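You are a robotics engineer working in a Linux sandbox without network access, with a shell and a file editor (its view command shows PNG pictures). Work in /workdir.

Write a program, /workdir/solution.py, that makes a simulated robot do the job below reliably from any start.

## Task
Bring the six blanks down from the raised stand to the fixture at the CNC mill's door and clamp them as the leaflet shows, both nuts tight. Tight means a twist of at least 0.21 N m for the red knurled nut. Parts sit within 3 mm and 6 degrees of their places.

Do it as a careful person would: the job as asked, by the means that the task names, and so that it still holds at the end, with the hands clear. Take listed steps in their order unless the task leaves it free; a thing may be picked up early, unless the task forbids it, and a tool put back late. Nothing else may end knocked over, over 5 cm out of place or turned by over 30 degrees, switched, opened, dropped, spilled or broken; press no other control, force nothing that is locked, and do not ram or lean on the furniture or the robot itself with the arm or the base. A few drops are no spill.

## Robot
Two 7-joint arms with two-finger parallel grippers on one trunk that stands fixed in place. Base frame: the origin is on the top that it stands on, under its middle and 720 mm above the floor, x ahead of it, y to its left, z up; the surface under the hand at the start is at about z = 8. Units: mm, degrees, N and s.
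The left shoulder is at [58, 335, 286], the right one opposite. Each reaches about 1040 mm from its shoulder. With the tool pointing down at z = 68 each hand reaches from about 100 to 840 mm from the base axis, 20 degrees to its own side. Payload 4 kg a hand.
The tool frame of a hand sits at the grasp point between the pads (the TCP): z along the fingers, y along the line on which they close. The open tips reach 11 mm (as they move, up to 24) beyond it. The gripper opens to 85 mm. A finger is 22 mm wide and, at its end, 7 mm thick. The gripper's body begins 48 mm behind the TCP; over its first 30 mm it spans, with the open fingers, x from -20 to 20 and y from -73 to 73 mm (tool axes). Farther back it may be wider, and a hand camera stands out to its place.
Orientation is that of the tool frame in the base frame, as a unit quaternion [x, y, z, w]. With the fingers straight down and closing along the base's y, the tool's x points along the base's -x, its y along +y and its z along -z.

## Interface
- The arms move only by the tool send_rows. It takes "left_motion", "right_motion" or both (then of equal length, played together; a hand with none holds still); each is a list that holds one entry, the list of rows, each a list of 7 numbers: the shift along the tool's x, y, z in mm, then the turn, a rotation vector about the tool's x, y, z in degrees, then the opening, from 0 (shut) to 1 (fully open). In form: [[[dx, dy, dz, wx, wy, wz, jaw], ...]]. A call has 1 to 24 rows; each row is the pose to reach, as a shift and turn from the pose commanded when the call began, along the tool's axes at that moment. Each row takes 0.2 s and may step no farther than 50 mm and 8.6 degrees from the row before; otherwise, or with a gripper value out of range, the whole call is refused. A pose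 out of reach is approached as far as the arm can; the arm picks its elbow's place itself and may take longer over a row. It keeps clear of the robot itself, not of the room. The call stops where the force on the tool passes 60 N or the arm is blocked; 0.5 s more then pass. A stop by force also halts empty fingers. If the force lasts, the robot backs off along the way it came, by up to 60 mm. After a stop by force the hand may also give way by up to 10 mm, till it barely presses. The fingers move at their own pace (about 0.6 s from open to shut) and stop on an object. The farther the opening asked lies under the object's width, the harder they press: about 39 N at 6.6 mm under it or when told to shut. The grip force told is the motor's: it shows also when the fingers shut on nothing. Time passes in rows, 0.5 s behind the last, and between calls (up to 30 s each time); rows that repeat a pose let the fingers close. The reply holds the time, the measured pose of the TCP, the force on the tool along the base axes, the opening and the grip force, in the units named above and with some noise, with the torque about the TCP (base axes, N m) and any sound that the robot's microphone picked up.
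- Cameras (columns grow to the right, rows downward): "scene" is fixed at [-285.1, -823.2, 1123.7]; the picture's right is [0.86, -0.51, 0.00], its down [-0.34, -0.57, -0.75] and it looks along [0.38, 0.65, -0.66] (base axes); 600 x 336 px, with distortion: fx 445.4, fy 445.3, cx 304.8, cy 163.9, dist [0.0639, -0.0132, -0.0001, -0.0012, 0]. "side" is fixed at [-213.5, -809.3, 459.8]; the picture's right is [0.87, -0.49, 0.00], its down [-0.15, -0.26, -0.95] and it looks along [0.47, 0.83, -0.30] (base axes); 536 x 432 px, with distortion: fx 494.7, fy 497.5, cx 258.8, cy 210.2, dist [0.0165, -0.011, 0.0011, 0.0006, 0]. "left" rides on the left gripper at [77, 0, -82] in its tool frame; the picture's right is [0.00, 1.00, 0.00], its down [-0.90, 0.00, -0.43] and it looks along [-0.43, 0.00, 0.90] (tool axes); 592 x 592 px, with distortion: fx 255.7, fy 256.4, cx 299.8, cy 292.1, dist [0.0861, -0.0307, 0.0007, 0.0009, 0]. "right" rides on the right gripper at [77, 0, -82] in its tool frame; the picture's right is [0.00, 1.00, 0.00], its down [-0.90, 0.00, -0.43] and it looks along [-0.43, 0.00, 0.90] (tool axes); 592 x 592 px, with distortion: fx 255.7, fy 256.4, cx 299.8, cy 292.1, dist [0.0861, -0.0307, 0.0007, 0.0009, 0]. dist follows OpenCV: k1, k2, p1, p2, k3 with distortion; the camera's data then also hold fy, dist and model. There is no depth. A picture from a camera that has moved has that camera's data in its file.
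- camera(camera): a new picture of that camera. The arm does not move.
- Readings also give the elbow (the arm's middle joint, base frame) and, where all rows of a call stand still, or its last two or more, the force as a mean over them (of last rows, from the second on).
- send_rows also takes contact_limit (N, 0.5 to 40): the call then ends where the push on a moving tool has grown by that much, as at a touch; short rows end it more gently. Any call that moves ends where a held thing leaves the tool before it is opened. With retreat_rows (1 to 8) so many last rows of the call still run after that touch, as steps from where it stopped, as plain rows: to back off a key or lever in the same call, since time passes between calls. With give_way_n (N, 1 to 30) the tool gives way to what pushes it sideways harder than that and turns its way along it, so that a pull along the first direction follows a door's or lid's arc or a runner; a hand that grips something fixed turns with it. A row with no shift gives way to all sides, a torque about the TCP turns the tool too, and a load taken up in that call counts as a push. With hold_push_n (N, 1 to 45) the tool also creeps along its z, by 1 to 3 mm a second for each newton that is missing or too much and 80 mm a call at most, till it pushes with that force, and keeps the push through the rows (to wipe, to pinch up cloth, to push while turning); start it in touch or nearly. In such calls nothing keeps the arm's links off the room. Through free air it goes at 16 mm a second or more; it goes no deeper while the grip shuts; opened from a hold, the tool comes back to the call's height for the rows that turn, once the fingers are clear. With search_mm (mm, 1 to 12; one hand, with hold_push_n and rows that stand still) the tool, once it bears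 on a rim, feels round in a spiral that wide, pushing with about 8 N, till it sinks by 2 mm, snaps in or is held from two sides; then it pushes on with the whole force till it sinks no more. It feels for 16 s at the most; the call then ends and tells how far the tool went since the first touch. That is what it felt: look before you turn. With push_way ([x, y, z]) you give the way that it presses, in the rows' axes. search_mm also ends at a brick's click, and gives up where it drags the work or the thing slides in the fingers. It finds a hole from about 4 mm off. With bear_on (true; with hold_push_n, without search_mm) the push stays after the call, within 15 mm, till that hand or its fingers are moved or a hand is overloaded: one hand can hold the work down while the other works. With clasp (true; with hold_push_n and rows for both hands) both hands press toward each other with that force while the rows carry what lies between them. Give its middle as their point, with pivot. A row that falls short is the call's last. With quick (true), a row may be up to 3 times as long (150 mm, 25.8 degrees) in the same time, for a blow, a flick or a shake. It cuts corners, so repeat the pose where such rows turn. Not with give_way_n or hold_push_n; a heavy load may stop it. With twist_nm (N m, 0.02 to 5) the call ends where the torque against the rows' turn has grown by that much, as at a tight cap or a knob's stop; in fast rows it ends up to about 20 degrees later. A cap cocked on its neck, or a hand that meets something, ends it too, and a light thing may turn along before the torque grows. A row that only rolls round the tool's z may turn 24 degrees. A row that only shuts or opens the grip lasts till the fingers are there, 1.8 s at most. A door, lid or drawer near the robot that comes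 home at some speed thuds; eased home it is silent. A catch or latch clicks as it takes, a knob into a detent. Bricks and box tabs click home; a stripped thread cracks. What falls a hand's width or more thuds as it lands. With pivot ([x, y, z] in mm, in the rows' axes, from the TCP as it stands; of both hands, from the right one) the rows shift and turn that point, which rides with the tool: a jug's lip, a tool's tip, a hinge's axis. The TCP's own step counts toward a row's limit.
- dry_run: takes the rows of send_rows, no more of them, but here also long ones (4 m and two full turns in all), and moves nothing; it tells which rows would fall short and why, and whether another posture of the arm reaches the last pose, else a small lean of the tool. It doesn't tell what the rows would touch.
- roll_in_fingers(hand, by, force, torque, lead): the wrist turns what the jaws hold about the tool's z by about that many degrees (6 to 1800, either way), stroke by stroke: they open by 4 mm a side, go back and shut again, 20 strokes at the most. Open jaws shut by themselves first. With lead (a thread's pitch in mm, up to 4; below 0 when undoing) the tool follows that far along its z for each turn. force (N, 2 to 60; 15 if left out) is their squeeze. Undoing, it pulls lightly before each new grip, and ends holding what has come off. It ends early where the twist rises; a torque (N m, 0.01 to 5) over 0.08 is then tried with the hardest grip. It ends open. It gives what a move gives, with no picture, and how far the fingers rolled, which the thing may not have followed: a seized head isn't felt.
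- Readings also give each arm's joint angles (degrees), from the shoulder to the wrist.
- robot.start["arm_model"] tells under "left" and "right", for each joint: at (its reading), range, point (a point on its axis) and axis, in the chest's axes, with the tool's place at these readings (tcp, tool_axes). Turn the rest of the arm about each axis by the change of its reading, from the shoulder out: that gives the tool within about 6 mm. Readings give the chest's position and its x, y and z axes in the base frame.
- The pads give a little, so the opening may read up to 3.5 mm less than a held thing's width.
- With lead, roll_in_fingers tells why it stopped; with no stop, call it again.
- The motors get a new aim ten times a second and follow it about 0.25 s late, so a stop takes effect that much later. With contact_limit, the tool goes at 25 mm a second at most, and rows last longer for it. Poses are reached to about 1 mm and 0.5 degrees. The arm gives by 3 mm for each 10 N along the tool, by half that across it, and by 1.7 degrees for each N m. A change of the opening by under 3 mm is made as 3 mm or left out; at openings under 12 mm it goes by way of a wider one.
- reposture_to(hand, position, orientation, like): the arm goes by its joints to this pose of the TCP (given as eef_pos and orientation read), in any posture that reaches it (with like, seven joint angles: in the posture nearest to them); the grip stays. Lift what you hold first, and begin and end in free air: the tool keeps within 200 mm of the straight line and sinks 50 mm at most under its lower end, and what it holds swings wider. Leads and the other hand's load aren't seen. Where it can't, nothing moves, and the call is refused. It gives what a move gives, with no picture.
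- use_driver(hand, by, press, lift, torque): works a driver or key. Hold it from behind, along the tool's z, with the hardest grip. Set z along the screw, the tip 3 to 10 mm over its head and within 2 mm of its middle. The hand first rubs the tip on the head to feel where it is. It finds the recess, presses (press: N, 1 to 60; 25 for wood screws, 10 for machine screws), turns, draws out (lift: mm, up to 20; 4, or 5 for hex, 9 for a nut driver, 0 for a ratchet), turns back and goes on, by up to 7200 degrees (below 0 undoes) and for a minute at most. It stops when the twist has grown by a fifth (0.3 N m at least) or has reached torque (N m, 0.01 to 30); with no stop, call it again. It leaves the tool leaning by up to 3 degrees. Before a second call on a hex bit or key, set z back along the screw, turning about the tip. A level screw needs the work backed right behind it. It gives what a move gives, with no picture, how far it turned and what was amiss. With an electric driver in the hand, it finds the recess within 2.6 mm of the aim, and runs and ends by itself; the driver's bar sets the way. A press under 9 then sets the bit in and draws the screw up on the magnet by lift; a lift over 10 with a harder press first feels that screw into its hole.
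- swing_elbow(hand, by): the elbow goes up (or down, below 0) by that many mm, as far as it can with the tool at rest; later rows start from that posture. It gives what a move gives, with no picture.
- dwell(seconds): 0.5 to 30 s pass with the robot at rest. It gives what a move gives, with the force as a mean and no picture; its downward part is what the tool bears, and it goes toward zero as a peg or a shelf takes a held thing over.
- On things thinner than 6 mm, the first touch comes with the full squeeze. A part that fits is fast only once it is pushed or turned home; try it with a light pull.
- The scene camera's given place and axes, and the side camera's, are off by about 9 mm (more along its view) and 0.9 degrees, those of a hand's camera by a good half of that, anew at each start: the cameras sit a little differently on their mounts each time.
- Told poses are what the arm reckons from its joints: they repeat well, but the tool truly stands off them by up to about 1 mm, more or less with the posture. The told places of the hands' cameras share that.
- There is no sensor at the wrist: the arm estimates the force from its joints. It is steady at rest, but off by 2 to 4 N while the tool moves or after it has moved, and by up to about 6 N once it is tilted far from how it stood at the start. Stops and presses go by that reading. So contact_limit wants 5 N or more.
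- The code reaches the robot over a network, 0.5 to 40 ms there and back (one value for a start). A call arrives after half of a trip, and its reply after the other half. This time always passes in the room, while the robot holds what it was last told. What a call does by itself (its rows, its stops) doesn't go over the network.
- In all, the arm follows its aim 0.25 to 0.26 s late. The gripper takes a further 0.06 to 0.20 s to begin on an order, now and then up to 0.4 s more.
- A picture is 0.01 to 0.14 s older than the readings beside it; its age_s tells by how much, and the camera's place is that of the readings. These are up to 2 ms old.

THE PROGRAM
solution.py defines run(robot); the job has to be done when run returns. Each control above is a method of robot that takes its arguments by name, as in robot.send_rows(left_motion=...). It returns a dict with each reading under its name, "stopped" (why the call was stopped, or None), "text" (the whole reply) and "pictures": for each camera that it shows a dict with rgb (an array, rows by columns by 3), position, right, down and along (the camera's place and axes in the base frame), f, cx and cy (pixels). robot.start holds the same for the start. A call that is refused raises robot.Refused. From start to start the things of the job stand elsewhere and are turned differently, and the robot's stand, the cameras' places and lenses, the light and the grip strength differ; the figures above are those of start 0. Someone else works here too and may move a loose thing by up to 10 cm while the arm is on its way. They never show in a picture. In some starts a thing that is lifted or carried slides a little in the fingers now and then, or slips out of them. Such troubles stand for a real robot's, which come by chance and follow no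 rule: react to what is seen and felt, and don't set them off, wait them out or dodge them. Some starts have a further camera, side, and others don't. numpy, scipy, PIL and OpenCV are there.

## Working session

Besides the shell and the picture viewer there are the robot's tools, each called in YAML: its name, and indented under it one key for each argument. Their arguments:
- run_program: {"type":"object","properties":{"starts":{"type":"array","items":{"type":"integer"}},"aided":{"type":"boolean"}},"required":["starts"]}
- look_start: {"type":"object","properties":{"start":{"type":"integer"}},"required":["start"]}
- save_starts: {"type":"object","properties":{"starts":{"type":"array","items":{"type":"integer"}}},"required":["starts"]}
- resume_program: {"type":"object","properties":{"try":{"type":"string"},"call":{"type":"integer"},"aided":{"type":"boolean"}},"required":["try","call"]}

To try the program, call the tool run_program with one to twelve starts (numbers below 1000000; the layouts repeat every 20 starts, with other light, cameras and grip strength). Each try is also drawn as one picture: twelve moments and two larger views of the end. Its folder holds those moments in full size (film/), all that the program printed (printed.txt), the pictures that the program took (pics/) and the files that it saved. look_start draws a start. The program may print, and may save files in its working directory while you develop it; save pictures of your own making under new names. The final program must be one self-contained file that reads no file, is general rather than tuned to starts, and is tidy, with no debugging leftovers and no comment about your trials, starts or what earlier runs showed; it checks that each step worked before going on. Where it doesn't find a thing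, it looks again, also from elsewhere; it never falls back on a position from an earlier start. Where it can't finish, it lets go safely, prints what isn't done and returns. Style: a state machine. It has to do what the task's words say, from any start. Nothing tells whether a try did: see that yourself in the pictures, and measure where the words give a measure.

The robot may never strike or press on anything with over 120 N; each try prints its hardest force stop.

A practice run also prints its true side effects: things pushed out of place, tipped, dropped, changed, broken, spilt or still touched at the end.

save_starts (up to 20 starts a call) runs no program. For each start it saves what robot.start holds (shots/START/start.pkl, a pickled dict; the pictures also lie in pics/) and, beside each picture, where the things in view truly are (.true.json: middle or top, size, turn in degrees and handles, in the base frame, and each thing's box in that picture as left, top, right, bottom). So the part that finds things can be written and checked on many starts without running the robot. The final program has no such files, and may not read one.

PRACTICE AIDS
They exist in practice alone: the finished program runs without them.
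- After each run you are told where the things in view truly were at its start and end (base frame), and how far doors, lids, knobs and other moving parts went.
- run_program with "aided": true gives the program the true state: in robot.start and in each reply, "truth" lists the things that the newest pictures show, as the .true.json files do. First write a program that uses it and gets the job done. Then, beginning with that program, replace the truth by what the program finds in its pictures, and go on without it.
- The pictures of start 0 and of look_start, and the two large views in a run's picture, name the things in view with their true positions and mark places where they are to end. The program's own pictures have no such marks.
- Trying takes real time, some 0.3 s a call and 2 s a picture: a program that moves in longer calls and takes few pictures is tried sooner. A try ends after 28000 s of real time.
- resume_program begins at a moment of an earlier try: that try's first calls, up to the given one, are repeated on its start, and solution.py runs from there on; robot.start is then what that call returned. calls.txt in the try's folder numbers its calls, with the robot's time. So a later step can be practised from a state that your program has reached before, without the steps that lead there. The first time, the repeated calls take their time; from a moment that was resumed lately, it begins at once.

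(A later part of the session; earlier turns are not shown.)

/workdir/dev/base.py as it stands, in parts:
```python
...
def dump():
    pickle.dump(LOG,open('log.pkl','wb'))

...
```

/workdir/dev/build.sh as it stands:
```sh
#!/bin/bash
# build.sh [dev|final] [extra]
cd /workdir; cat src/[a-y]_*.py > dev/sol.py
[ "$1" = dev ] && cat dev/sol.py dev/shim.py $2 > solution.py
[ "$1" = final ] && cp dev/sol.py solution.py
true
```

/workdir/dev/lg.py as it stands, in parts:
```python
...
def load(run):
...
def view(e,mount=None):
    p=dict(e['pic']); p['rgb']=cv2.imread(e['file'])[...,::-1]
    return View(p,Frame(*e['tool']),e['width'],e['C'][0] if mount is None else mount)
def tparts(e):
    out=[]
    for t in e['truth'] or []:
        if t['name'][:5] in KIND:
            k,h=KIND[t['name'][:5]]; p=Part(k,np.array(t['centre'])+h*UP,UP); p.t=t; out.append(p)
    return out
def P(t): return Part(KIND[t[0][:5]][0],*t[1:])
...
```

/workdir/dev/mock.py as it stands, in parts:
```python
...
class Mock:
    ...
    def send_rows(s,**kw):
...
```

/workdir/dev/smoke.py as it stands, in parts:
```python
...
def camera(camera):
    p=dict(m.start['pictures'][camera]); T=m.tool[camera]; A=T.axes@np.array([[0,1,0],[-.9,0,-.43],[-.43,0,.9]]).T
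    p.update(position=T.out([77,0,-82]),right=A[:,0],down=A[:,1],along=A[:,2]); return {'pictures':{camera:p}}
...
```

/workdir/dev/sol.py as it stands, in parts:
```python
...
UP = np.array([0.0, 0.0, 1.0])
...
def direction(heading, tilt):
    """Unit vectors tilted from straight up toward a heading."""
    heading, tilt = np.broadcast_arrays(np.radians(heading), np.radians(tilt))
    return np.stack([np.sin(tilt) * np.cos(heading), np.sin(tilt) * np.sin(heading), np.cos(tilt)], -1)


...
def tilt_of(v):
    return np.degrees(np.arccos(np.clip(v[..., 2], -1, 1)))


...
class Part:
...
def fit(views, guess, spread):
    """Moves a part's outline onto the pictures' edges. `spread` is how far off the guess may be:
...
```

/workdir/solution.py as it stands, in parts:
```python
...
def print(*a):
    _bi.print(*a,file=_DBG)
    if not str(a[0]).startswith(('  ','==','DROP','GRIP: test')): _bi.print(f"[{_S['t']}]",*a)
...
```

run_program:
  starts: [16,54,103,104,105,107,108,111]
  aided: true

```text
start 16: the program ran to its end; ended at 1018 s after 507 calls; force stops 0; side effects: none; picture: runs/023_start16/film.png
truly, at the start (base frame, mm): steel flange blank middle [204.0, 693.0, 111.0], turned -90.0 degrees; steel flange blank middle [204.0, 557.0, 111.0], turned -90.0 degrees; steel flange blank middle [276.0, 625.0, 111.0], turned -90.0 degrees; brass flange blank middle [204.0, 625.0, 111.0], turned -90.0 degrees; brass flange blank middle [276.0, 693.0, 111.0], turned -90.0 degrees; brass flange blank middle [276.0, 557.0, 111.0], turned -90.0 degrees; bell clamp middle [242.0, 162.0, 20.0], turned -55.0 degrees; bell clamp middle [317.0, 83.0, 20.0], turned -135.0 degrees; red knurled nut middle [167.0, 166.0, 10.0], turned -153.0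 degrees; red knurled nut middle [232.0, -25.0, 10.0], turned 71.0 degrees; bench mill door middle [408.0, 648.0, 229.0], slid to 305.0 (shut 0.0, open 305.0); leaflet middle [509.0, -185.0, 133.0], turned -103.0 degrees
truly, at the end (base frame, mm): steel flange blank middle [195.0, 447.0, 78.0], turned -95.0 degrees; steel flange blank middle [249.0, 416.0, 78.0], turned -115.0 degrees; steel flange blank middle [195.0, 385.0, 78.0], turned -156.0 degrees; brass flange blank middle [249.0, 284.0, 78.0], turned -100.0 degrees; brass flange blank middle [195.0, 253.0, 78.0], turned 15.0 degrees; brass flange blank middle [195.0, 316.0, 78.0], turned 45.0 degrees; bell clamp middle [213.0, 285.0, 93.0], turned -29.0 degrees; bell clamp middle [213.0, 417.0, 93.0], turned -60.0 degrees; red knurled nut middle [213.0, 284.0, 123.0], turned 180.0 degrees; red knurled nut middle [213.0, 416.0, 123.0], turned -54.0 degrees; leaflet middle [509.0, -185.0, 133.0], turned -103.0 degrees
truly, parts that move: bench mill door slides from 0 (shut) to 305 (open) mm: 305 at the start, 305 to 305 on the way, 305 at the end
[407.4] START_THREAD: the nut has not caught the thread
[408.3] RECOVER: the knurled nut slipped
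[737.9] The knurled nut over the steel blanks bears 0.23 N m.
[1003.4] The knurled nut over the brass blanks bears 0.21 N m.
[1017.6] The fixture is loaded and both nuts are tight.

start 54: the program ran to its end; ended at 1079 s after 531 calls; force stops 0; side effects: none; picture: runs/023_start54/film.png
truly, at the start (base frame, mm): steel flange blank middle [204.0, 693.0, 111.0], turned -90.0 degrees; steel flange blank middle [204.0, 557.0, 111.0], turned -90.0 degrees; steel flange blank middle [276.0, 625.0, 111.0], turned -90.0 degrees; brass flange blank middle [204.0, 625.0, 111.0], turned -90.0 degrees; brass flange blank middle [276.0, 693.0, 111.0], turned -90.0 degrees; brass flange blank middle [276.0, 557.0, 111.0], turned -90.0 degrees; bell clamp middle [253.0, 166.0, 20.0], turned -11.0 degrees; bell clamp middle [319.0, 54.0, 20.0], turned 93.0 degrees; red knurled nut middle [171.0, 195.0, 10.0], turned 173.0 degrees; red knurled nut middle [340.0, 194.0, 10.0], turned 36.0 degrees; bench mill door middle [408.0, 648.0, 229.0], slid to 305.0 (shut 0.0, open 305.0); leaflet middle [532.0, -182.0, 133.0], turned -103.0 degrees
truly, at the end (base frame, mm): steel flange blank middle [195.0, 448.0, 78.0], turned -95.0 degrees; steel flange blank middle [249.0, 416.0, 78.0], turned -115.0 degrees; steel flange blank middle [195.0, 385.0, 78.0], turned -155.0 degrees; brass flange blank middle [249.0, 284.0, 78.0], turned -99.0 degrees; brass flange blank middle [195.0, 253.0, 78.0], turned 9.0 degrees; brass flange blank middle [195.0, 315.0, 78.0], turned 40.0 degrees; bell clamp middle [213.0, 416.0, 93.0], turned 43.0 degrees; bell clamp middle [213.0, 284.0, 93.0], turned 148.0 degrees; red knurled nut middle [213.0, 416.0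, 123.0], turned 152.0 degrees; red knurled nut middle [213.0, 284.0, 123.0], turned 131.0 degrees; leaflet middle [532.0, -182.0, 133.0], turned -103.0 degrees
truly, parts that move: bench mill door slides from 0 (shut) to 305 (open) mm: 305 at the start, 305 to 305 on the way, 305 at the end
[739.4] The knurled nut over the steel blanks bears 0.48 N m.
[762.9] GRIP: the knurled nut slipped
[818.8] LOWER: the knurled nut has turned in the fingers
[1063.0] The knurled nut over the brass blanks bears 0.33 N m.
[1078.9] The fixture is loaded and both nuts are tight.

start 103: the program ran to its end; ended at 962 s after 495 calls; force stops 0; side effects: none; picture: runs/023_start103/film.png
truly, at the start (base frame, mm): steel flange blank middle [204.0, 693.0, 111.0], turned -90.0 degrees; steel flange blank middle [204.0, 557.0, 111.0], turned -90.0 degrees; steel flange blank middle [276.0, 625.0, 111.0], turned -90.0 degrees; brass flange blank middle [204.0, 625.0, 111.0], turned -90.0 degrees; brass flange blank middle [276.0, 693.0, 111.0], turned -90.0 degrees; brass flange blank middle [276.0, 557.0, 111.0], turned -90.0 degrees; bell clamp middle [262.0, 184.0, 20.0], turned 23.0 degrees; bell clamp middle [151.0, 14.0, 20.0], turned -157.0 degrees; red knurled nut middle [79.0, 165.0, 10.0], turned 52.0 degrees; red knurled nut middle [153.0, 104.0, 10.0], turned -88.0 degrees; bench mill door middle [409.0, 648.0, 229.0], slid to 305.0 (shut 0.0, open 305.0); leaflet middle [461.0, -185.0, 133.0], turned -102.0 degrees
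truly, at the end (base frame, mm): steel flange blank middle [195.0, 447.0, 78.0], turned -95.0 degrees; steel flange blank middle [249.0, 416.0, 78.0], turned -115.0 degrees; steel flange blank middle [195.0, 384.0, 78.0], turned -155.0 degrees; brass flange blank middle [249.0, 284.0, 78.0], turned -100.0 degrees; brass flange blank middle [195.0, 253.0, 78.0], turned 10.0 degrees; brass flange blank middle [195.0, 315.0, 78.0], turned -60.0 degrees; bell clamp middle [213.0, 417.0, 93.0], turned 77.0 degrees; bell clamp middle [214.0, 284.0, 93.0], turned -121.0 degrees; red knurled nut middle [213.0, 284.0, 123.0], turned 20.0 degrees; red knurled nut middle [213.0, 416.0, 123.0], turned -119.0 degrees; leaflet middle [461.0, -185.0, 133.0], turned -102.0 degrees
truly, parts that move: bench mill door slides from 0 (shut) to 305 (open) mm: 305 at the start, 305 to 305 on the way, 305 at the end
[677.7] The knurled nut over the steel blanks bears 0.33 N m.
[946.4] The knurled nut over the brass blanks bears 0.29 N m.
[962.5] The fixture is loaded and both nuts are tight.

start 104: the program ran to its end; ended at 957 s after 458 calls; force stops 0; side effects: none; picture: runs/023_start104/film.png
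truly, at the start (base frame, mm): steel flange blank middle [204.0, 593.0, 111.0], turned -90.0 degrees; steel flange blank middle [204.0, 457.0, 111.0], turned -90.0 degrees; steel flange blank middle [276.0, 525.0, 111.0], turned -90.0 degrees; brass flange blank middle [204.0, 525.0, 111.0], turned -90.0 degrees; brass flange blank middle [276.0, 593.0, 111.0], turned -90.0 degrees; brass flange blank middle [276.0, 457.0, 111.0], turned -90.0 degrees; bell clamp middle [220.0, 62.0, 20.0], turned 114.0 degrees; bell clamp middle [165.0, -106.0, 20.0], turned 70.0 degrees; red knurled nut middle [156.0, 39.0, 10.0], turned 18.0 degrees; red knurled nut middle [167.0, -20.0, 10.0], turned -109.0 degrees; bench mill door middle [409.0, 548.0, 229.0], slid to 305.0 (shut 0.0, open 305.0)
truly, at the end (base frame, mm): steel flange blank middle [195.0, 347.0, 78.0], turned -145.0 degrees; steel flange blank middle [195.0, 285.0, 78.0], turned -72.0 degrees; steel flange blank middle [249.0, 316.0, 78.0], turned -135.0 degrees; brass flange blank middle [195.0, 215.0, 78.0], turned -155.0 degrees; brass flange blank middle [195.0, 153.0, 78.0], turned -20.0 degrees; brass flange blank middle [249.0, 184.0, 78.0], turned -145.0 degrees; bell clamp middle [212.0, 316.0, 93.0], turned 105.0 degrees; bell clamp middle [213.0, 185.0, 93.0], turned 68.0 degrees; red knurled nut middle [213.0, 316.0, 123.0], turned -9.0 degrees; red knurled nut middle [213.0, 184.0, 123.0], turned -144.0 degrees; leaflet middle [458.0, -269.0, 133.0], turned -100.0 degrees
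truly, parts that move: bench mill door slides from 0 (shut) to 305 (open) mm: 305 at the start, 305 to 305 on the way, 305 at the end
[112.7] RELEASE: the right hand did not get to its aim
[382.1] GRIP: the fingers did not shut on the bell clamp
[692.0] The knurled nut over the steel blanks bears 0.24 N m.
[947.1] The knurled nut over the brass blanks bears 0.25 N m.
[957.4] The fixture is loaded and both nuts are tight.

start 105: the program ran to its end; ended at 894 s after 436 calls; force stops 0; side effects: none; picture: runs/023_start105/film.png
truly, at the start (base frame, mm): steel flange blank middle [204.0, 643.0, 111.0], turned -90.0 degrees; steel flange blank middle [204.0, 507.0, 111.0], turned -90.0 degrees; steel flange blank middle [276.0, 575.0, 111.0], turned -90.0 degrees; brass flange blank middle [204.0, 575.0, 111.0], turned -90.0 degrees; brass flange blank middle [276.0, 643.0, 111.0], turned -90.0 degrees; brass flange blank middle [276.0, 507.0, 111.0], turned -90.0 degrees; bell clamp middle [361.0, 107.0, 20.0], turned 173.0 degrees; bell clamp middle [200.0, -41.0, 20.0], turned 174.0 degrees; red knurled nut middle [247.0, 79.0, 10.0], turned 114.0 degrees; red knurled nut middle [140.0, 92.0, 10.0], turned 52.0 degrees; bench mill door middle [409.0, 598.0, 229.0], slid to 305.0 (shut 0.0, open 305.0)
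truly, at the end (base frame, mm): steel flange blank middle [195.0, 398.0, 78.0], turned -120.0 degrees; steel flange blank middle [249.0, 366.0, 78.0], turned -105.0 degrees; steel flange blank middle [195.0, 334.0, 78.0], turned -155.0 degrees; brass flange blank middle [249.0, 234.0, 78.0], turned -100.0 degrees; brass flange blank middle [195.0, 203.0, 78.0], turned -1.0 degrees; brass flange blank middle [195.0, 266.0, 78.0], turned -85.0 degrees; bell clamp middle [213.0, 235.0, 93.0], turned -157.0 degrees; bell clamp middle [213.0, 367.0, 93.0], turned -101.0 degrees; red knurled nut middle [213.0, 234.0, 123.0], turned 92.0 degrees; red knurled nut middle [213.0, 366.0, 123.0], turned 16.0 degrees; leaflet middle [532.0, -234.0, 133.0], turned -103.0 degrees
truly, parts that move: bench mill door slides from 0 (shut) to 305 (open) mm: 305 at the start, 305 to 305 on the way, 305 at the end
[644.9] The knurled nut over the steel blanks bears 0.28 N m.
[883.9] The knurled nut over the brass blanks bears 0.32 N m.
[894.3] The fixture is loaded and both nuts are tight.

start 107: the program ran to its end; ended at 922 s after 446 calls; force stops 0; side effects: none; picture: runs/023_start107/film.png
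truly, at the start (base frame, mm): steel flange blank middle [204.0, 643.0, 111.0], turned -90.0 degrees; steel flange blank middle [204.0, 507.0, 111.0], turned -90.0 degrees; steel flange blank middle [276.0, 575.0, 111.0], turned -90.0 degrees; brass flange blank middle [204.0, 575.0, 111.0], turned -90.0 degrees; brass flange blank middle [276.0, 643.0, 111.0], turned -90.0 degrees; brass flange blank middle [276.0, 507.0, 111.0], turned -90.0 degrees; bell clamp middle [364.0, 94.0, 20.0], turned -86.0 degrees; bell clamp middle [266.0, 11.0, 20.0], turned 17.0 degrees; red knurled nut middle [205.0, 143.0, 10.0], turned 46.0 degrees; red knurled nut middle [92.0, 92.0, 10.0], turned -177.0 degrees; bench mill door middle [408.0, 598.0, 229.0], slid to 305.0 (shut 0.0, open 305.0)
truly, at the end (base frame, mm): steel flange blank middle [195.0, 397.0, 78.0], turned -115.0 degrees; steel flange blank middle [249.0, 366.0, 78.0], turned -105.0 degrees; steel flange blank middle [195.0, 335.0, 78.0], turned -154.0 degrees; brass flange blank middle [249.0, 234.0, 78.0], turned -100.0 degrees; brass flange blank middle [195.0, 203.0, 78.0], turned 1.0 degrees; brass flange blank middle [195.0, 266.0, 78.0], turned -65.0 degrees; bell clamp middle [213.0, 235.0, 93.0], turned -56.0 degrees; bell clamp middle [212.0, 366.0, 93.0], turned 27.0 degrees; leaflet middle [474.0, -235.0, 133.0], turned -101.0 degrees
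truly, parts that move: bench mill door slides from 0 (shut) to 305 (open) mm: 305 at the start, 305 to 305 on the way, 305 at the end
[666.9] The knurled nut over the steel blanks bears 0.34 N m.
[911.2] The knurled nut over the brass blanks bears 0.32 N m.
[921.8] The fixture is loaded and both nuts are tight.

start 108: the program ran to its end; ended at 1035 s after 510 calls; force stops 0; side effects: none; picture: runs/023_start108/film.png
truly, at the start (base frame, mm): steel flange blank middle [204.0, 693.0, 111.0], turned -90.0 degrees; steel flange blank middle [204.0, 557.0, 111.0], turned -90.0 degrees; steel flange blank middle [276.0, 625.0, 111.0], turned -90.0 degrees; brass flange blank middle [204.0, 625.0, 111.0], turned -90.0 degrees; brass flange blank middle [276.0, 693.0, 111.0], turned -90.0 degrees; brass flange blank middle [276.0, 557.0, 111.0], turned -90.0 degrees; bell clamp middle [379.0, 162.0, 20.0], turned -30.0 degrees; bell clamp middle [282.0, 66.0, 20.0], turned -50.0 degrees; red knurled nut middle [271.0, 173.0, 10.0], turned -48.0 degrees; red knurled nut middle [185.0, 115.0, 10.0], turned 135.0 degrees; bench mill door middle [409.0, 648.0, 229.0], slid to 305.0 (shut 0.0, open 305.0); leaflet middle [468.0, -189.0, 133.0], turned -102.0 degrees
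truly, at the end (base frame, mm): steel flange blank middle [195.0, 447.0, 78.0], turned -95.0 degrees; steel flange blank middle [249.0, 416.0, 78.0], turned -115.0 degrees; steel flange blank middle [195.0, 385.0, 78.0], turned -159.0 degrees; brass flange blank middle [249.0, 284.0, 78.0], turned -100.0 degrees; brass flange blank middle [195.0, 253.0, 78.0], turned 14.0 degrees; brass flange blank middle [195.0, 315.0, 78.0], turned 39.0 degrees; bell clamp middle [213.0, 285.0, 93.0], turned 96.0 degrees; bell clamp middle [213.0, 417.0, 93.0], turned 20.0 degrees; red knurled nut middle [213.0, 284.0, 123.0], turned -62.0 degrees; red knurled nut middle [213.0, 416.0, 123.0], turned 103.0 degrees; leaflet middle [468.0, -189.0, 133.0], turned -102.0 degrees
truly, parts that move: bench mill door slides from 0 (shut) to 305 (open) mm: 305 at the start, 305 to 305 on the way, 305 at the end
[744.3] The knurled nut over the steel blanks bears 0.32 N m.
[1020.4] The knurled nut over the brass blanks bears 0.21 N m.
[1034.8] The fixture is loaded and both nuts are tight.

start 111: the program ran to its end; ended at 1114 s after 539 calls; force stops 0; side effects: none; picture: runs/023_start111/film.png
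truly, at the start (base frame, mm): steel flange blank middle [204.0, 593.0, 111.0], turned -90.0 degrees; steel flange blank middle [204.0, 457.0, 111.0], turned -90.0 degrees; steel flange blank middle [276.0, 525.0, 111.0], turned -90.0 degrees; brass flange blank middle [204.0, 525.0, 111.0], turned -90.0 degrees; brass flange blank middle [276.0, 593.0, 111.0], turned -90.0 degrees; brass flange blank middle [276.0, 457.0, 111.0], turned -90.0 degrees; bell clamp middle [184.0, 32.0, 20.0], turned -137.0 degrees; bell clamp middle [156.0, -83.0, 20.0], turned 177.0 degrees; red knurled nut middle [25.0, 163.0, 10.0], turned 94.0 degrees; red knurled nut middle [214.0, -115.0, 10.0], turned -5.0 degrees; bench mill door middle [408.0, 548.0, 229.0], slid to 305.0 (shut 0.0, open 305.0)
truly, at the end (base frame, mm): steel flange blank middle [195.0, 347.0, 78.0], turned -145.0 degrees; steel flange blank middle [195.0, 284.0, 78.0], turned -79.0 degrees; steel flange blank middle [248.0, 316.0, 78.0], turned -135.0 degrees; brass flange blank middle [195.0, 216.0, 78.0], turned -155.0 degrees; brass flange blank middle [195.0, 153.0, 78.0], turned -16.0 degrees; brass flange blank middle [249.0, 184.0, 78.0], turned -145.0 degrees; bell clamp middle [212.0, 316.0, 93.0], turned -137.0 degrees; bell clamp middle [212.0, 184.0, 93.0], turned 177.0 degrees; red knurled nut middle [213.0, 184.0, 123.0], turned 57.0 degrees; red knurled nut middle [213.0, 316.0, 123.0], turned -133.0 degrees; leaflet middle [449.0, -274.0, 133.0], turned -103.0 degrees
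truly, parts that move: bench mill door slides from 0 (shut) to 305 (open) mm: 305 at the start, 305 to 305 on the way, 305 at the end
[410.1] GRIP: the knurled nut slipped
[446.9] CARRY: the knurled nut slipped
[845.4] The knurled nut over the steel blanks bears 0.31 N m.
[1102.1] The knurled nut over the brass blanks bears 0.46 N m.
[1113.5] The fixture is loaded and both nuts are tight.
```

```bash
cd /workdir && python dev/n1.py 023 | cut -c1-220; f(){ sed -E 's/\{.like.*//' | cut -c1-$1; }; grep -B12 -A8 "^RELEASE: the right" runs/023_start104/debug.txt | f 330
```

```text
023_start103 r lean15 g23 R 2181(26) 2220(38) | T@2220: -4 3 33 11 16 13 2 35
023_start103 r lean-0 g23 R 2185(142) 2200(16) 2217(17) | T@2217: -11 13 3 15 33 15 18 16 15 11 11 29 19 14
023_start104 r lean0 g22 R 2206(14) 2224(18) | T@2224: -2 4 0 30 24 20 4 6
023_start104 r lean-0 g22 R 2192(150) 2201(9) 2273(72) | T@2273: -2 -6 30 21 20 7 1 25
023_start105 r lean5 g35 R 2191(19) 2218(28) | T@2218: -21 19 21 26 7 1 28 30
023_start105 r lean-0 g35 R 2202(11) 2214(12) | T@2214: -13 3 25 38 32 17 11 0
023_start107 r lean10 g30 R 1059(103) 1121(62) 2199(86) 2202(3) 2204(2) 2206(2) 2209(3) | T@2209: -18 40 20 29 20 2 34 25
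023_start107 r lean-0 g30 R 2174(131) 2191(18) 2208(17) 2212(3) | T@2212: -22 10 26 23 33 30 32 23
023_start108 r lean15 g26 R 1974(59) 2154(60) 2168(14) 2184(16) 2205(21) 2226(21) | T@2226: -23 18 15 -5 21 42 32 14
023_start108 r lean-0 g26 R 2205(15) 2219(13) | T@2219: -15 7 17 21 14 20 16 -2 7 26 15 21 14 7
023_start111 r lean-0 g44 R 2199(8) 2212(13) | T@2212: -29 12 21 19 46 30 31 28
023_start111 r lean0 g44 R 2186(145) 2194(8) 2204(10) 2214(10) | T@2214: -26 6 24 15 53 46 -4 16
023_start16 r lean15 g21 R 415(54) 2174(18) 2205(31) 2208(2) 2212(5) | T@2212: -3 26 23 18 7 2 20 19
023_start16 r lean-0 g21 R 2191(149) 2198(7) 2361(13) 2377(16) | T@2377: -5 4 20 26 17 21 3 2
023_start54 r lean15 g39 R 270(35) 532(22) 772(60) 1432(60) 1731(58) 2166(16) 2169(3) 2191(22) 2195(5) 2197(2) 2199(2) | T@2199: -24 23 48 23 74 17 18 -29
023_start54 r lean-0 g39 R 281(41) 489(58) 505(16) 877(72) 1695(66) 2205(59) 2235(30) | T@2235: -35 32 25 43 33 12 18 20
  84.2 r [194.7 283.9 181.3 -75.   24.8] w25.9 g21.7 F[ 0.1 -2.  -0.6] Tz0.02 q[ 70  34   0  86 -20  41  48] el7 
== LOWER t=84.2 call=41 wall=135 steel blank 1
  PIC 11
  HELD was [-0.6  0.  16.4] 25.0 now [-0.6  0.  16.4] 25.0 same steel[194.8 283.5 180.7] tilt1@178 m0.88 <steel err[ 0.9 -1.5 -0.3] t1> 
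  88.0 r [194.4 284.7 112.6 -75.   24.8] w25.9 g21.7 F[-0.6 -1.5 -1.6] Tz-0.04 q[ 68  40  -4  90 -22  32  52] el18 {'contact_limit': 12} 
  88.9 r [194.5 285.1 107.6 -75.   25.4] w25.9 g21.1 F[-1.1 -2.3 -0.8] Tz-0.07 q[ 67  40  -5  90 -23  30  52] el20  
  90.9 r [195.5 284.2  97.2 -75.   25.3] w25.9 g22.2 F[-0.9 -3.1 -1.1] Tz-0.14 q[ 67  41  -5  91 -23  29  53] el22 {'contact_limit': 12} ['stopped in row 7 (right hand): the force on the tool changed by as much as was asked']
  108.4 r [194.4 283.6  89.  -72.9  24.7] w25.9 g21.8 F[ 7.7 -3.3  6.9] Tz-0.12 q[ 66  42  -7  91 -20  28  53] el26 {'hold_push_n': 10, 'search_mm': 5} ['the right tool went since the first touch: [-0.5, -0.8, -0.6]']
  109.3 r [194.7 283.7  88.8 -73.2  24.9] w25.9 g22.0 F[ 7.7 -4.5  9.2] Tz-0.14 q[ 66  42  -7  91 -20  28  53] el29 {'contact_limit': 12} 
== RELEASE t=109.3 call=47 wall=177 steel blank 1
  111.2 r [191.1 284.5  83.7 -72.6  24.7] w33.3 g3.0 F[ 7.  -0.6  3.2] Tz-0.05 q[ 65  43  -8  90 -20  29  53] el31  
  112.7 r [184.8 282.8 139.5 -72.3  24.4] w31.4 g0.0 F[ 0.1 -2.8  1.5] Tz-0.04 q[ 67  38  -6  87 -18  37  50] el24  
RELEASE: the right hand did not get to its aim
== RECOVER t=112.7 call=49 wall=182 steel blank 1
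  113.8 r [184.8 282.8 157.6 -72.3  24.8] w31.4 g0.1 F[-0.1 -2.9 -0.2] Tz-0.13 q[ 67  36  -6  87 -18  38  48] el22  
  115.2 r [184.8 282.7 157.2 -72.5  24.2] w84.8 g0.3 F[ 0.  -2.6 -0.3] Tz-0.09 q[ 68  37  -6  86 -17  39  48] el21  
  PIC 12
  FOUND 0.4s steel[192.2 283.4 101. ] tilt0@70 m0.58 <steel err[1.2 0.4 8. ] t13>
== CHOOSE t=115.2 call=52 wall=186 steel blank 1
== CHECK t=115.2 call=52 wall=186 steel blank 1
  PIC 13
```

```bash
cd /workdir && f(){ sed -E 's/ q\[[^]]*\] el[0-9]+//; s/\{.like.*//' | cut -c1-$1; }; grep -B8 -A3 "^START_THREAD" runs/023_start16/debug.txt | f 170; grep -B8 -A4 "^GRIP: the fingers" runs/023_start104/debug.txt | f 170; grep -h -A3 "== START_THREAD" runs/023_*/debug.txt | grep -v '^--' | f 100 | awk '/==/{printf "\n"; next} {gsub(/\[ +/,"["); printf "%s %s %s | ", $5, $9, $(NF-1)}'
```

```text
  PIC 45
  HELD was [-0.   0.  16.1] 24.9 now [-0.   0.  16.1] 24.9 same knurl[212.8 416.6 161.9] tilt0@-100 m0.97 <red k err[-0.2 -0.3 -0.1] t0> 
  400.6 l [213.  417.  149.8 115.   25.2] w29.1 g20.8 F[0.2 0.9 0. ] Tz0.13 {'contact_limit': 12} 
  401.5 l [213.2 417.3 144.1 115.   24.8] w29.1 g20.6 F[-0.8  0.5  0.8] Tz0.11  
  403.9 l [212.7 416.2 135.8 115.   24.8] w28.8 g21.0 F[-0.7  0.3  1.6] Tz0.2 {'contact_limit': 12} ['stopped in row 9 (left hand): the force on the tool changed by as mu
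== START_THREAD t=403.9 call=231 wall=605 knurled nut over the steel blanks
  406.4 l [212.8 416.1 135.6  55.1  24.7] w28.8 g20.7 F[ 0.3 -1.5  0.2] Tz0.17  
  407.4 l [212.7 415.8 139.4  55.3  24.7] w28.8 g20.4 F[  1.1   0.1 -13.1] Tz-0.01  
START_THREAD: the nut has not caught the thread
== RECOVER t=407.4 call=233 wall=610 knurled nut over the steel blanks
  408.3 l [213.  416.3 179.7  55.4  24.6] w0.0 g17.1 F[ 0.3  0.4 -0.9] Tz0.01  ['stopped in row 3 (left hand): the held thing left the tool; the commanded pose is now the
RECOVER: the knurled nut slipped
  374.8 r [269.6 -57.2 208.3 -37.8  17.1] w42.2 g0.0 F[-0.1 -2.5  0.1] Tz-0.06 
  376.5 r [220.4  61.2  94.4 -49.6  25.1] w42.2 g0.0 F[-0.1 -2.6  0.4] Tz-0.12 
  PIC 39
  FOUND 0.3s knurl[167.1 -21.5  15. ] tilt0@-107 m0.92 <red k err[ 0.1 -1.5 -0. ] t0> | brass[249.2 183.5  89. ] tilt0@-110 m0.87 <brass err[ 0.2 -0.5 -0. ] t0> | knurl[1
== GRIP t=376.5 call=206 wall=534 bell clamp over the steel blanks
  378.0 r [219.5  54.2  80.2 -50.2  24.8] w42.2 g0.1 F[-1.1 -2.3 -0.2] Tz-0.14  
  380.7 r [219.3  55.2  35.3 -50.   25.1] w42.2 g0.0 F[-2.2 -2.   0.3] Tz-0.19 {'contact_limit': 12} 
  382.1 r [219.6  54.8  35.7 -50.3  25.3] w0.0 g17.5 F[-0.3 -1.2  0.3] Tz-0.13  
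GRIP: the fingers did not shut on the bell clamp
== RECOVER t=382.1 call=209 wall=539 bell clamp over the steel blanks
  383.0 r [219.7  55.4  35.5 -50.3  25.1] w28.8 g0.0 F[ 0.  -1.9 -0.2] Tz-0.11  
  384.5 r [219.9  54.5  89.8 -50.3  25.1] w28.8 g0.1 F[-1.1 -2.2  0.1] Tz-0.09  
  385.4 r [220.2  54.8  89.8 -50.3  24.8] w85.1 g0.0 F[-1.  -2.4  0.2] Tz-0.05  

135.5 w29.2 2.2] | 135.4 g23.0 -5.1] | 135.5 g22.8 -1.7] | 
134.2 g22.6 2.3] | 134.3 g22.7 -6.2] | 134.3 g22.5 -0.5] | 
135.3 g21.9 ] | 135.3 g22.1 -3.8] | 135.3 g21.9 1.4] | 
135.6 g22.0 6.6] | 135.6 w29.1 ] | 135.6 w29.1 -1.1] | 
134.2 g34.5 4.1] | 134.2 w30.0 -3.2] | 134.2 w30.0 1.7] | 
134.5 g35.1 ] | 134.5 w29.6 -6.7] | 134.5 w29.6 -0.4] | 
135.7 g29.7 4.8] | 135.7 g29.7 -2.9] | 135.7 g29.8 0.4] | 
140.2 g30.5 0.7] | 140.3 g29.9 -10.5] | 140.3 g29.7 -4.1] | 
135.9 g26.7 2.7] | 135.9 w29.6 -5.6] | 135.9 w29.6 -1.9] | 
135.8 g26.8 4.9] | 135.9 g26.7 ] | 135.9 g26.7 0.5] | 
136.2 g43.2 7.4] | 136.2 g43.4 -2.9] | 136.2 g43.9 3.4] | 
135.3 g43.8 7.5] | 135.3 w29.7 -4.8] | 135.3 w29.7 2.7] | 
135.6 g20.7 0.2] | 139.4 g20.4 -13.1] | not  the | 
134.6 g20.6 4.5] | 134.6 g20.3 -4.2] | 134.6 g20.6 1.8] | 
134.6 g39.3 3.9] | 134.7 g38.4 -3.6] | 134.6 g38.6 0.4] | 
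135.8 w28.8 3.1] | 135.8 g38.9 -6.2] | 135.8 g39.3 0.5] | 
```

```bash
cd /workdir && f(){ sed -E 's/ q\[[^]]*\] el[0-9]+//; s/\{.like.*//' | cut -c1-$1; }; sed -n '/== CHECK t=115.2/,/== APPROACH/p' runs/023_start104/debug.txt | f 170 | head -20; grep -n "THERE.*steel\[19[45]\.[0-9 ]*28[45]" runs/023_start104/debug.txt | cut -c1-160; echo; grep -h -B1 -A5 "search_mm" runs/01[2369]*/debug.txt runs/02*/debug.txt | f 175 | sed -E "s/\{.contact_limit.: 12\}/CL/; s/\{.hold_push_n.*5\}/SEARCH/; s/stopped in row.*/stop/; s/the (left|right) tool went since the first touch//" | awk '{$1="";print}' | head -90
```

```text
== CHECK t=115.2 call=52 wall=186 steel blank 1
  PIC 13
  118.6 r [239.3 104.4 177.9 -72.2  29.8] w84.8 g0.0 F[ 0.5 -3.6  0.5] Tz-0.1 
  PIC 14
  THERE False None m0.64 m0.34 steel[194.8 284.3  88.7] tilt0@0 m0.00 <steel err[ 3.8  1.3 -4.3] t13>
  121.1 r [105.2 149.3 177.9 -37.2  15.1] w84.8 g0.0 F[ 0.7 -1.5 -0.4] Tz-0.13 
  PIC 15
  THERE True [-2.1 -1.5  3.5] m0.64 m0.34 m0.58 steel[194.8 284.3  88.7] tilt0@0 m0.00 <steel err[ 3.8  1.3 -4.3] t13>
== CHOOSE t=121.1 call=57 wall=198 steel blank 2
== APPROACH t=121.1 call=57 wall=198 steel blank 2
83:  THERE False None m0.64 m0.34 steel[194.8 284.3  88.7] tilt0@0 m0.00 <steel err[ 3.8  1.3 -4.3] t13>
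86:  THERE True [-2.1 -1.5  3.5] m0.64 m0.34 m0.58 steel[194.8 284.3  88.7] tilt0@0 m0.00 <steel err[ 3.8  1.3 -4.3] t13>
254:  THERE False None m0.00 m0.48 steel[195.6 284.6  88.8] tilt0@0 m0.00 <steel err[ 4.6  1.6 -4.2] t13>
264:  THERE False None m0.00 m0.48 m0.38 steel[195.6 284.6  88.8] tilt0@0 m0.00 <steel err[ 4.6  1.6 -4.2] t13>
273:  THERE False None m0.00 m0.48 m0.38 m0.43 steel[195.6 284.6  88.8] tilt0@0 m0.00 <steel err[ 4.6  1.6 -4.2] t13>
283:  THERE True [-2.1  2.2  2.7] m0.00 m0.48 m0.38 m0.43 m0.62 steel[195.6 284.6  88.8] tilt0@0 m0.00 <steel err[ 4.6  1.6 -4.2] t13>

 r [194.7 448.2 99.5 -65.2 25. ] w25.6 g27.9 F[-0.9 -0.4 0.3] Tz-0.05 CL ['stop
 r [194.8 447.3 90. -65.1 26. ] w25.6 g28.3 F[-2.2 0. 0.6] Tz0.07 SEARCH [': [0.2, -1.1, -9.
 r [194.9 447.7 90. -65.1 26.1] w25.6 g27.9 F[-2.6 -1. 4.6] Tz0.02 CL
 RELEASE t=602.2 call=267 wall=1100 steel blank 3
 r [195.1 447.6 86.9 -65.1 26.1] w31.3 g0.0 F[-1.7 0.7 3.1] Tz-0.1
 r [194.3 447.4 147.1 -65.1 26.1] w31.3 g0.2 F[-1. -2. 1.1] Tz-0.12
 r [194.3 447.4 147.1 -65.1 26.1] w44.1 g0.1 F[-1. -2. 1.] Tz-0.12

 l [249. 417.1 99.2 -54.7 25. ] w25.7 g28.9 F[-1.5 1. -1.4] Tz-0.38 CL ['stop
 l [252.1 412.1 92.4 -54.9 25. ] w25.7 g29.3 F[-1.7 1.6 -3.2] Tz-0.23 SEARCH [': [2.9, -4.6, -6.
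 l [252. 412. 92.4 -55. 25.2] w25.7 g28.7 F[-1.5 2.1 -1.8] Tz-0.21 CL ['stop
 RELEASE t=226.5 call=95 wall=424 steel blank 2
 l [252. 412. 92.4 -55. 25.2] w31.2 g0.2 F[-1.8 2. 1.1] Tz-0.15
 l [251.9 411.5 152.3 -54.9 25. ] w31.2 g0.1 F[ 0.1 -0.1 -2.3] Tz-0.26
 l [251.8 411.4 152.2 -54.9 25.1] w44.1 g0.0 F[-0.3 0.8 -1.5] Tz-0.26

 r [214.2 282.9 138.9 -54.8 31.8] w32.4 g36.1 F[ 2.4 -1.5 0.6] Tz0.23 CL ['stop
 r [214.5 277.1 138.1 -55.3 32. ] w32.4 g35.5 F[ 4.9 -1.8 7.2] Tz0.03 SEARCH [': [0.1, -5.8, -1
 r [214.3 277.4 138. -55.2 32.6] w32.4 g35.6 F[ 2.2 -3.7 17.5] Tz0.03 CL
 START_THREAD t=2553.8 call=488 wall=7003 knurled nut over the brass blanks
 r [212. 279.6 137.3 -94.8 32.6] w32.9 g35.4 F[ 1. -2.5 14.9] Tz0.4
 the knurled nut slipped
 RECOVER t=2555.8 call=489 wall=7008 knurled nut over the brass blanks

 r [248.5 365.5 97.3 -69.9 24.3] w26.0 g43.1 F[ 1.5 -0.8 -2.2] Tz-0.01 CL ['stop
 r [248.3 365.8 89.8 -69.2 23.8] w26.0 g42.8 F[ 5.1 -6.2 8.3] Tz0.03 SEARCH [': [-0.2, -0.2, -0
 r [248.5 365.9 89.7 -69.3 23.9] w26.0 g42.8 F[ 4.8 -7.6 9. ] Tz0.08 CL
 RELEASE t=169.9 call=85 wall=322 steel blank 2
 r [245.4 366.4 84. -68.9 23.5] w31.2 g1.4 F[ 4.4 -1.9 2.8] Tz-0.19
 r [243.7 366.2 142. -68.7 23.5] w31.2 g0.0 F[ 1.8 -0.8 -0.4] Tz-0.18
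 r [243.7 366.2 141.9 -68.7 23.5] w44.0 g0.0 F[ 1.9 -0.8 -0.3] Tz-0.16

 r [195.4 284.7 97.3 -79.8 25.1] w25.9 g41.0 F[ 0.7 -1.3 -2.7] Tz0.11 CL ['stop
 r [194.7 284. 89.1 -81. 27.5] w25.9 g42.0 F[ 3. -2.7 7.7] Tz0.09 SEARCH [': [-1.1, -1.3, -0
 r [194.9 284.2 89. -81. 27.3] w25.9 g41.5 F[ 3. -3.3 11.2] Tz0.27 CL
 RELEASE t=103.4 call=45 wall=202 steel blank 1
 r [194.4 284.1 85.3 -81.2 27.6] w31.3 g1.5 F[ 3. -2.3 4.1] Tz0.19
 r [193. 284. 142.5 -81.1 27.3] w31.3 g0.1 F[ 0.1 0. -1.7] Tz0.14
 r [192.8 283.8 142. -81.1 27.2] w43.9 g0.0 F[-1.2 0.6 0.8] Tz-0.08

 r [196. 347.3 98.8 -60.4 25.1] w25.6 g41.6 F[ 1.1 -1.4 -2.3] Tz-0.02 CL ['stop
 r [196.3 346.1 90.3 -58.3 26.6] w25.6 g42.0 F[-11.8 3.8 6.8] Tz-0.28 SEARCH [': [0.9, -1.5,
 r [196.5 346.1 90.3 -58.2 26.7] w25.6 g41.6 F[-11.7 5. 9.4] Tz-0.2 CL
 RELEASE t=412.9 call=186 wall=830 steel blank 3
 r [204.9 338.7 82.4 -58.7 25.5] w31.7 g2.0 F[-4.6 -2.4 4.8] Tz0.04
 the right hand did not get to its aim
 RECOVER t=414.8 call=187 wall=834 steel blank 3

 r [248.8 365.8 100.3 -69.9 25.2] w25.9 g30.8 F[-1.1 -0.8 -0.7] Tz-0.23 CL ['stop
 r [248.8 364.9 90.4 -69.8 25.5] w25.9 g30.9 F[-0.2 -0.8 -0.5] Tz-0.16 SEARCH [': [-0.3, -0.5, -
 r [248.9 365.1 90.4 -69.8 25.5] w25.9 g30.7 F[-1.1 -2.5 4. ] Tz-0.18 CL
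 RELEASE t=161.5 call=85 wall=312 steel blank 2
 r [248.9 365. 87.2 -69.9 25.6] w31.1 g0.0 F[0.3 0.1 0.9] Tz-0.1
 r [248.9 365.1 147.2 -69.8 25.7] w31.1 g0.1 F[-0.9 -0.4 0. ] Tz-0.16
 r [249. 365.1 147.2 -69.9 25.6] w44.4 g0.0 F[-1. -0.3 0. ] Tz-0.16

 l [ 194.9 202.6 97.6 -110.1 25.4] w25.9 g30.7 F[-3. -0.3 -0.5] Tz-0.08 CL ['stop
 l [ 194.8 203.5 89.2 -110.9 26.2] w25.9 g30.9 F[-0.4 -0.6 -0.4] Tz-0.14 SEARCH [': [-0.3, 0.1
 l [ 194.7 203.4 88.9 -110.9 26.6] w25.9 g31.1 F[ 0.5 -0.4 7.9] Tz-0.19 CL
 RELEASE t=754.8 call=203 wall=1953 brass blank 1
 l [ 194.8 203.5 85.9 -111. 26.5] w31.1 g0.1 F[1.1 1.1 1.9] Tz0.1
 l [ 195. 203.2 146.1 -111. 26.2] w31.1 g0.0 F[0.1 0.4 0.9] Tz-0.22
 l [ 195. 203.2 146. -111. 26.2] w44.1 g0.2 F[0.1 0.4 0.8] Tz-0.21

 l [249.8 416.7 98.1 -55.1 24.4] w25.5 g24.1 F[ 2.3 -2.2 -0.3] Tz0.17 CL ['stop
 l [249.8 416.2 88.6 -54.8 25.7] w25.5 g24.3 F[ 1.6 -0.9 -0.6] Tz0.06 SEARCH [': [0.5, -0.8, -9.6
 l [249.8 416.1 88.3 -54.8 25.7] w25.5 g24.1 F[ 1.2 -0.7 7.1] Tz0.05 CL
 RELEASE t=461.2 call=205 wall=882 brass blank 1
 l [250. 416.1 85.3 -54.8 25.7] w31.3 g0.1 F[0.9 0.3 0.5] Tz0.04
 l [249.1 415.6 145.7 -54.9 25.7] w31.3 g0.1 F[ 0.9 0.8 -0.3] Tz0.15
 l [249.9 416.5 145.4 -54.9 25.7] w44.4 g0.1 F[ 1.6 0.7 -0.4] Tz0.16

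 r [212.2 283.7 137.8 -0.3 19.8] w29.7 g24.1 F[ 0.2 -1.3 8.8] Tz-0.14 CL
 r [212. 283.8 133.8 -4.5 18.9] w29.2 g23.9 F[13.2 -7.9 9.2] Tz-0.33 SEARCH [': [-0.4, -0.2, -
 r [211.9 283.8 133.8 -4.4 18.9] w29.2 g24.0 F[12.3 -7.6 10.6] Tz-0.34 CL
 START_THREAD t=728.9 call=347 wall=1271 knurled nut over the brass blanks
 r [212.7 285.2 132.7 -94.3 19.2] w28.8 g23.4 F[12.5 -2.8 6.1] Tz0.03
 r [212.7 285.2 132.7 -94.5 19.2] w28.8 g23.8 F[13.8 2.9 -2.4] Tz-0.02
 r [212.6 285.2 132.7 -94.5 19.2] w28.8 g24.4 F[13.2 0.6 2.9] Tz-0.05

 r [212.5 183.7 137.3 10.1 20.5] w28.9 g24.2 F[-1.8 2. 1.3] Tz0.01 CL ['stop
 r [212.2 183.9 135. 13.5 20.3] w28.9 g24.1 F[2. 5.1 6.4] Tz-0.03 SEARCH [': [-0.4, 0.6, -2.3
 r [212.2 183.7 134.7 13.6 20.4] w28.9 g24.1 F[ 1. 3.4 12.4] Tz0.02 CL
 START_THREAD t=1243.3 call=451 wall=2133 knurled nut over the brass blanks
 r [212.9 184.8 134.1 -76.3 20.5] w28.9 g23.1 F[ 2. 1.9 10.3] Tz0.1
 r [212.9 184.8 134.2 -76.3 20.3] w28.9 g23.9 F[2.4 6.7 0.1] Tz0.07
 r [212.9 184.8 134.2 -76.3 20.3] w28.9 g23.5 F[1.8 4.8 5.3] Tz0.07

 l [250.1 186.2 97.1 55. 24.3] w25.7 g44.5 F[-2.2 -0.6 -1.2] Tz0.01 CL ['stop
 l [250. 184.7 97.2 55.8 24.1] w25.7 g44.9 F[-2.5 0.7 2. ] Tz-0.04 SEARCH [': [0.3, -1.8, 0.5
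```

```bash
cd /workdir && sed -n 42,50p runs/023_start104/calls.txt; cat > dev/x_base.py <<'E'
import numpy as np
from scipy.spatial.transform import Rotation
np.set_printoptions(suppress=True,precision=1)
class H:
    def __init__(s,robot,side): s.r,s.side=robot,side; s.show('start',robot.start)
    def show(s,n,r):
        s.R=Rotation.from_quat(r[s.side+'_orientation']).as_matrix(); s.p=r[s.side+'_eef_pos']+16*s.R[:,2]
        print(n,r['t'],s.p,np.degrees([np.arccos(-s.R[2,2]),np.arcsin(s.R[2,1])]),r[s.side+'_width'],r[s.side+'_ft_force'],(r.get('stopped') or '')[:230])
    def go(s,n,dz,jaw=0,**k):
        s.show(n,s.r.send_rows(**{s.side+'_motion':[[[*(np.array([0,0,z])@s.R).tolist(),0,0,0,jaw] for z in dz]]},**k))
E
cat dev/x_base.py - > solution.py <<'E'
def run(robot):
    h=H(robot,'right')
    if h.p[2]>95:
        h.go('creep',[-3,-6,-9,-11,-11],contact_limit=12)
    else:
        h.go('giveway',[0]*10,give_way_n=3)
    h.go('open',[0,0],31/85)
    h.go('up',[15,30,45,60,60],31/85)
    t=robot.camera(camera='right')['truth']; print([(x['centre'],x['tilt']) for x in t if x['name'][:5]=='steel' and x['centre'][2]<100])
E
```

```text
42 84.2 s camera
43 88.0 s send_rows
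44 88.9 s send_rows
45 90.9 s send_rows
46 108.4 s send_rows
47 109.3 s send_rows
48 111.2 s send_rows
49 112.7 s send_rows
50 113.8 s send_rows
```

resume_program:
  try: "023_start104"
  call: 45
  aided: true

```text
start 104: the program ran to its end; ended at 95 s after 4 calls; force stops 0; side effects: none; picture: runs/024_start104/film.png
truly, at the start (base frame, mm): steel flange blank middle [204.0, 593.0, 111.0], turned -90.0 degrees; steel flange blank middle [204.0, 457.0, 111.0], turned -90.0 degrees; steel flange blank middle [276.0, 525.0, 111.0], turned -90.0 degrees; brass flange blank middle [204.0, 525.0, 111.0], turned -90.0 degrees; brass flange blank middle [276.0, 593.0, 111.0], turned -90.0 degrees; brass flange blank middle [276.0, 457.0, 111.0], turned -90.0 degrees; bell clamp middle [220.0, 62.0, 20.0], turned 114.0 degrees; bell clamp middle [165.0, -106.0, 20.0], turned 70.0 degrees; red knurled nut middle [156.0, 39.0, 10.0], turned 18.0 degrees; red knurled nut middle [167.0, -20.0, 10.0], turned -109.0 degrees; bench mill door middle [409.0, 548.0, 229.0], slid to 305.0 (shut 0.0, open 305.0)
truly, at the end (base frame, mm): steel flange blank middle [204.0, 593.0, 111.0], turned -90.0 degrees; steel flange blank middle [195.0, 285.0, 78.0], turned -75.0 degrees; steel flange blank middle [276.0, 525.0, 111.0], turned -90.0 degrees; brass flange blank middle [204.0, 525.0, 111.0], turned -90.0 degrees; brass flange blank middle [276.0, 593.0, 111.0], turned -90.0 degrees; brass flange blank middle [276.0, 457.0, 111.0], turned -90.0 degrees; bell clamp middle [220.0, 62.0, 20.0], turned 114.0 degrees; bell clamp middle [165.0, -106.0, 20.0], turned 70.0 degrees; red knurled nut middle [156.0, 39.0, 10.0], turned 18.0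 degrees; red knurled nut middle [167.0, -20.0, 10.0], turned -109.0 degrees; bench mill door middle [409.0, 548.0, 229.0], slid to 305.0 (shut 0.0, open 305.0)
truly, parts that move: bench mill door slides from 0 (shut) to 305 (open) mm: 305 at the start, 305 to 305 on the way, 305 at the end
start 90.9 [195.3 284.6  97.2] [25.3 -0.2] 25.9 [-0.9, -3.1, -1.1] stopped in row 7 (right hand): the force on the tool changed by as much as was asked; the commanded pose now lies on the row's line, as far along as the tool got
creep 92.4 [195.5 284.3  89.4] [25.3  0.1] 25.9 [-1.4, -4.2, 2.7] 
open 93.9 [195.4 284.1  89.5] [25.1  0.3] 31.4 [-1.0, -3.0, 0.0] 
up 95.4 [195.  284.8 147.3] [25.1  0.3] 31.4 [-1.5, -2.8, 1.7] 
[([195.0, 285.0, 78.0], 0)]
```

resume_program:
  try: "023_start104"
  call: 46
  aided: true

```text
start 104: the program ran to its end; ended at 114 s after 4 calls; force stops 0; side effects: none; picture: runs/025_start104/film.png
truly, at the start (base frame, mm): steel flange blank middle [204.0, 593.0, 111.0], turned -90.0 degrees; steel flange blank middle [204.0, 457.0, 111.0], turned -90.0 degrees; steel flange blank middle [276.0, 525.0, 111.0], turned -90.0 degrees; brass flange blank middle [204.0, 525.0, 111.0], turned -90.0 degrees; brass flange blank middle [276.0, 593.0, 111.0], turned -90.0 degrees; brass flange blank middle [276.0, 457.0, 111.0], turned -90.0 degrees; bell clamp middle [220.0, 62.0, 20.0], turned 114.0 degrees; bell clamp middle [165.0, -106.0, 20.0], turned 70.0 degrees; red knurled nut middle [156.0, 39.0, 10.0], turned 18.0 degrees; red knurled nut middle [167.0, -20.0, 10.0], turned -109.0 degrees; bench mill door middle [409.0, 548.0, 229.0], slid to 305.0 (shut 0.0, open 305.0)
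truly, at the end (base frame, mm): steel flange blank middle [204.0, 593.0, 111.0], turned -90.0 degrees; steel flange blank middle [192.0, 284.0, 82.0], turned -71.0 degrees; steel flange blank middle [276.0, 525.0, 111.0], turned -90.0 degrees; brass flange blank middle [204.0, 525.0, 111.0], turned -90.0 degrees; brass flange blank middle [276.0, 593.0, 111.0], turned -90.0 degrees; brass flange blank middle [276.0, 457.0, 111.0], turned -90.0 degrees; bell clamp middle [220.0, 62.0, 20.0], turned 114.0 degrees; bell clamp middle [165.0, -106.0, 20.0], turned 70.0 degrees; red knurled nut middle [156.0, 39.0, 10.0], turned 18.0 degrees; red knurled nut middle [167.0, -20.0, 10.0], turned -109.0 degrees; bench mill door middle [409.0, 548.0, 229.0], slid to 305.0 (shut 0.0, open 305.0)
truly, parts that move: bench mill door slides from 0 (shut) to 305 (open) mm: 305 at the start, 305 to 305 on the way, 305 at the end
start 108.4 [194.4 283.6  88.9] [24.7  1. ] 25.9 [7.7, -3.3, 6.9] 
giveway 110.9 [194.4 283.7  89. ] [24.7  1.1] 25.9 [7.5, -3.2, 6.9] 
open 112.4 [194.5 283.6  89.1] [24.7  1.1] 31.4 [-1.3, -2.7, 0.2] 
up 114.0 [185.2 282.5 143.2] [24.6  0.2] 31.4 [0.0, -2.6, 0.0] 
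[([192.0, 284.0, 82.0], 11)]
```

```bash
cd /workdir && bash dev/build.sh final && cd dev && cat > k1.py <<'E'
from lg import *
import sol,os,sys
from multiprocessing import Pool
def cases():
    out=[]
    for d in sorted(glob.glob('../runs/01[2369]_*')+glob.glob('../runs/02*')):
        if not os.path.exists(d+'/log.pkl'): continue
        run=d.split('/')[-1]; L=load(run); i=0
        while i<len(L):
            j=i
            while j<len(L) and L[j]['state']=='CHECK': j+=1
            if j>i+1 and 'expected' in L[j-1] and L[j-1]['truth']: out.append((run,j-1,L[i:j]))
            i=j+1
    return out
def one(c):
    run,i,es=c; x=P(es[-1]['expected']); vs=[view(e) for e in es]
    T=[p.t for e in es for p in tparts(e)]; t=min(T,key=lambda t:np.linalg.norm(t['centre']-x.middle))
    ms=[fit([v],x,(3,3,1,1)).match for v in vs]; good=[v for v,m in zip(vs,ms) if m>.45]; al=[v for v,m in zip(vs,ms) if m>.25]
    if len(good)<2: return None
    a=fit(good,x,(3,3,3,1)); b=fit(good,x,(3,3,3,8)); c=fit(al,x,(3,3,3,8))
    hy=[x]+[Part(x.kind,x.centre+4*UP+28*(ax-UP),ax) for ax in direction(np.arange(0,360,60),12.)]
    f=[fit(al,h,(3,3,3,5)) for h in hy]; d=max(f,key=lambda p:p.match)
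    return run,i,x.kind.name[:5],t['tilt'],len(good),*[float(tilt_of(p.axis)) for p in (a,b,c,d)],f[0].match,d.match,(d.centre-x.centre)[2]
if __name__=='__main__':
    with Pool(2) as P_: R=[r for r in P_.map(one,cases(),4) if r]
    pickle.dump(R,open('/tmp/k1.pkl','wb'))
    for k in ('steel','brass','bell ','knurl'):
        A=np.array([r[5:9] for r in R if r[2]==k and r[3]<3]); print(k,len(A),*[np.percentile(A[:,j],[50,95,100]).round(1) for j in range(4)])
    for r in R:
        if r[3]>=3 or (r[8]>5 and r[2] in('steel','brass')): print(*r[:5],np.array(r[5:]))
E
time python k1.py
```

```text
steel 115 [1.3 1.9 2.2] [1.7 2.3 2.9] [1.7 2.3 2.9] [1.7 2.8 8.8]
brass 90 [0.9 2.  2.2] [1.6 2.7 3. ] [1.6 2.7 3. ] [ 2.2  3.3 13.4]
bell  67 [1.2 1.7 1.9] [1.4 2.  2.6] [1.4 2.  2.6] [ 1.5 11.1 13.6]
knurl 44 [0.6 1.1 1.3] [2.3 5.8 8.8] [2.3 5.8 8.8] [2.2 5.3 7.8]
012_start29 75 steel 0 6 [0.81 0.94 0.94 5.5  0.62 0.65 2.24]
013_start36 22 steel 12 2 [ 1.31  1.84  1.84 14.12  0.54  0.74  3.75]
013_start39 13 steel 0 2 [1.25 1.64 1.64 8.78 0.66 0.67 3.96]
023_start104 15 steel 13 2 [ 1.37  4.22  2.71 11.13  0.38  0.53  5.36]
023_start104 38 steel 13 2 [ 2.96  7.76  4.34 11.88  0.27  0.5   3.56]
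023_start108 33 brass 0 2 [ 0.65  0.85  0.85 13.36  0.38  0.67  4.52]
real	0m43.899s
user	1m23.266s
sys	0m1.715s
```

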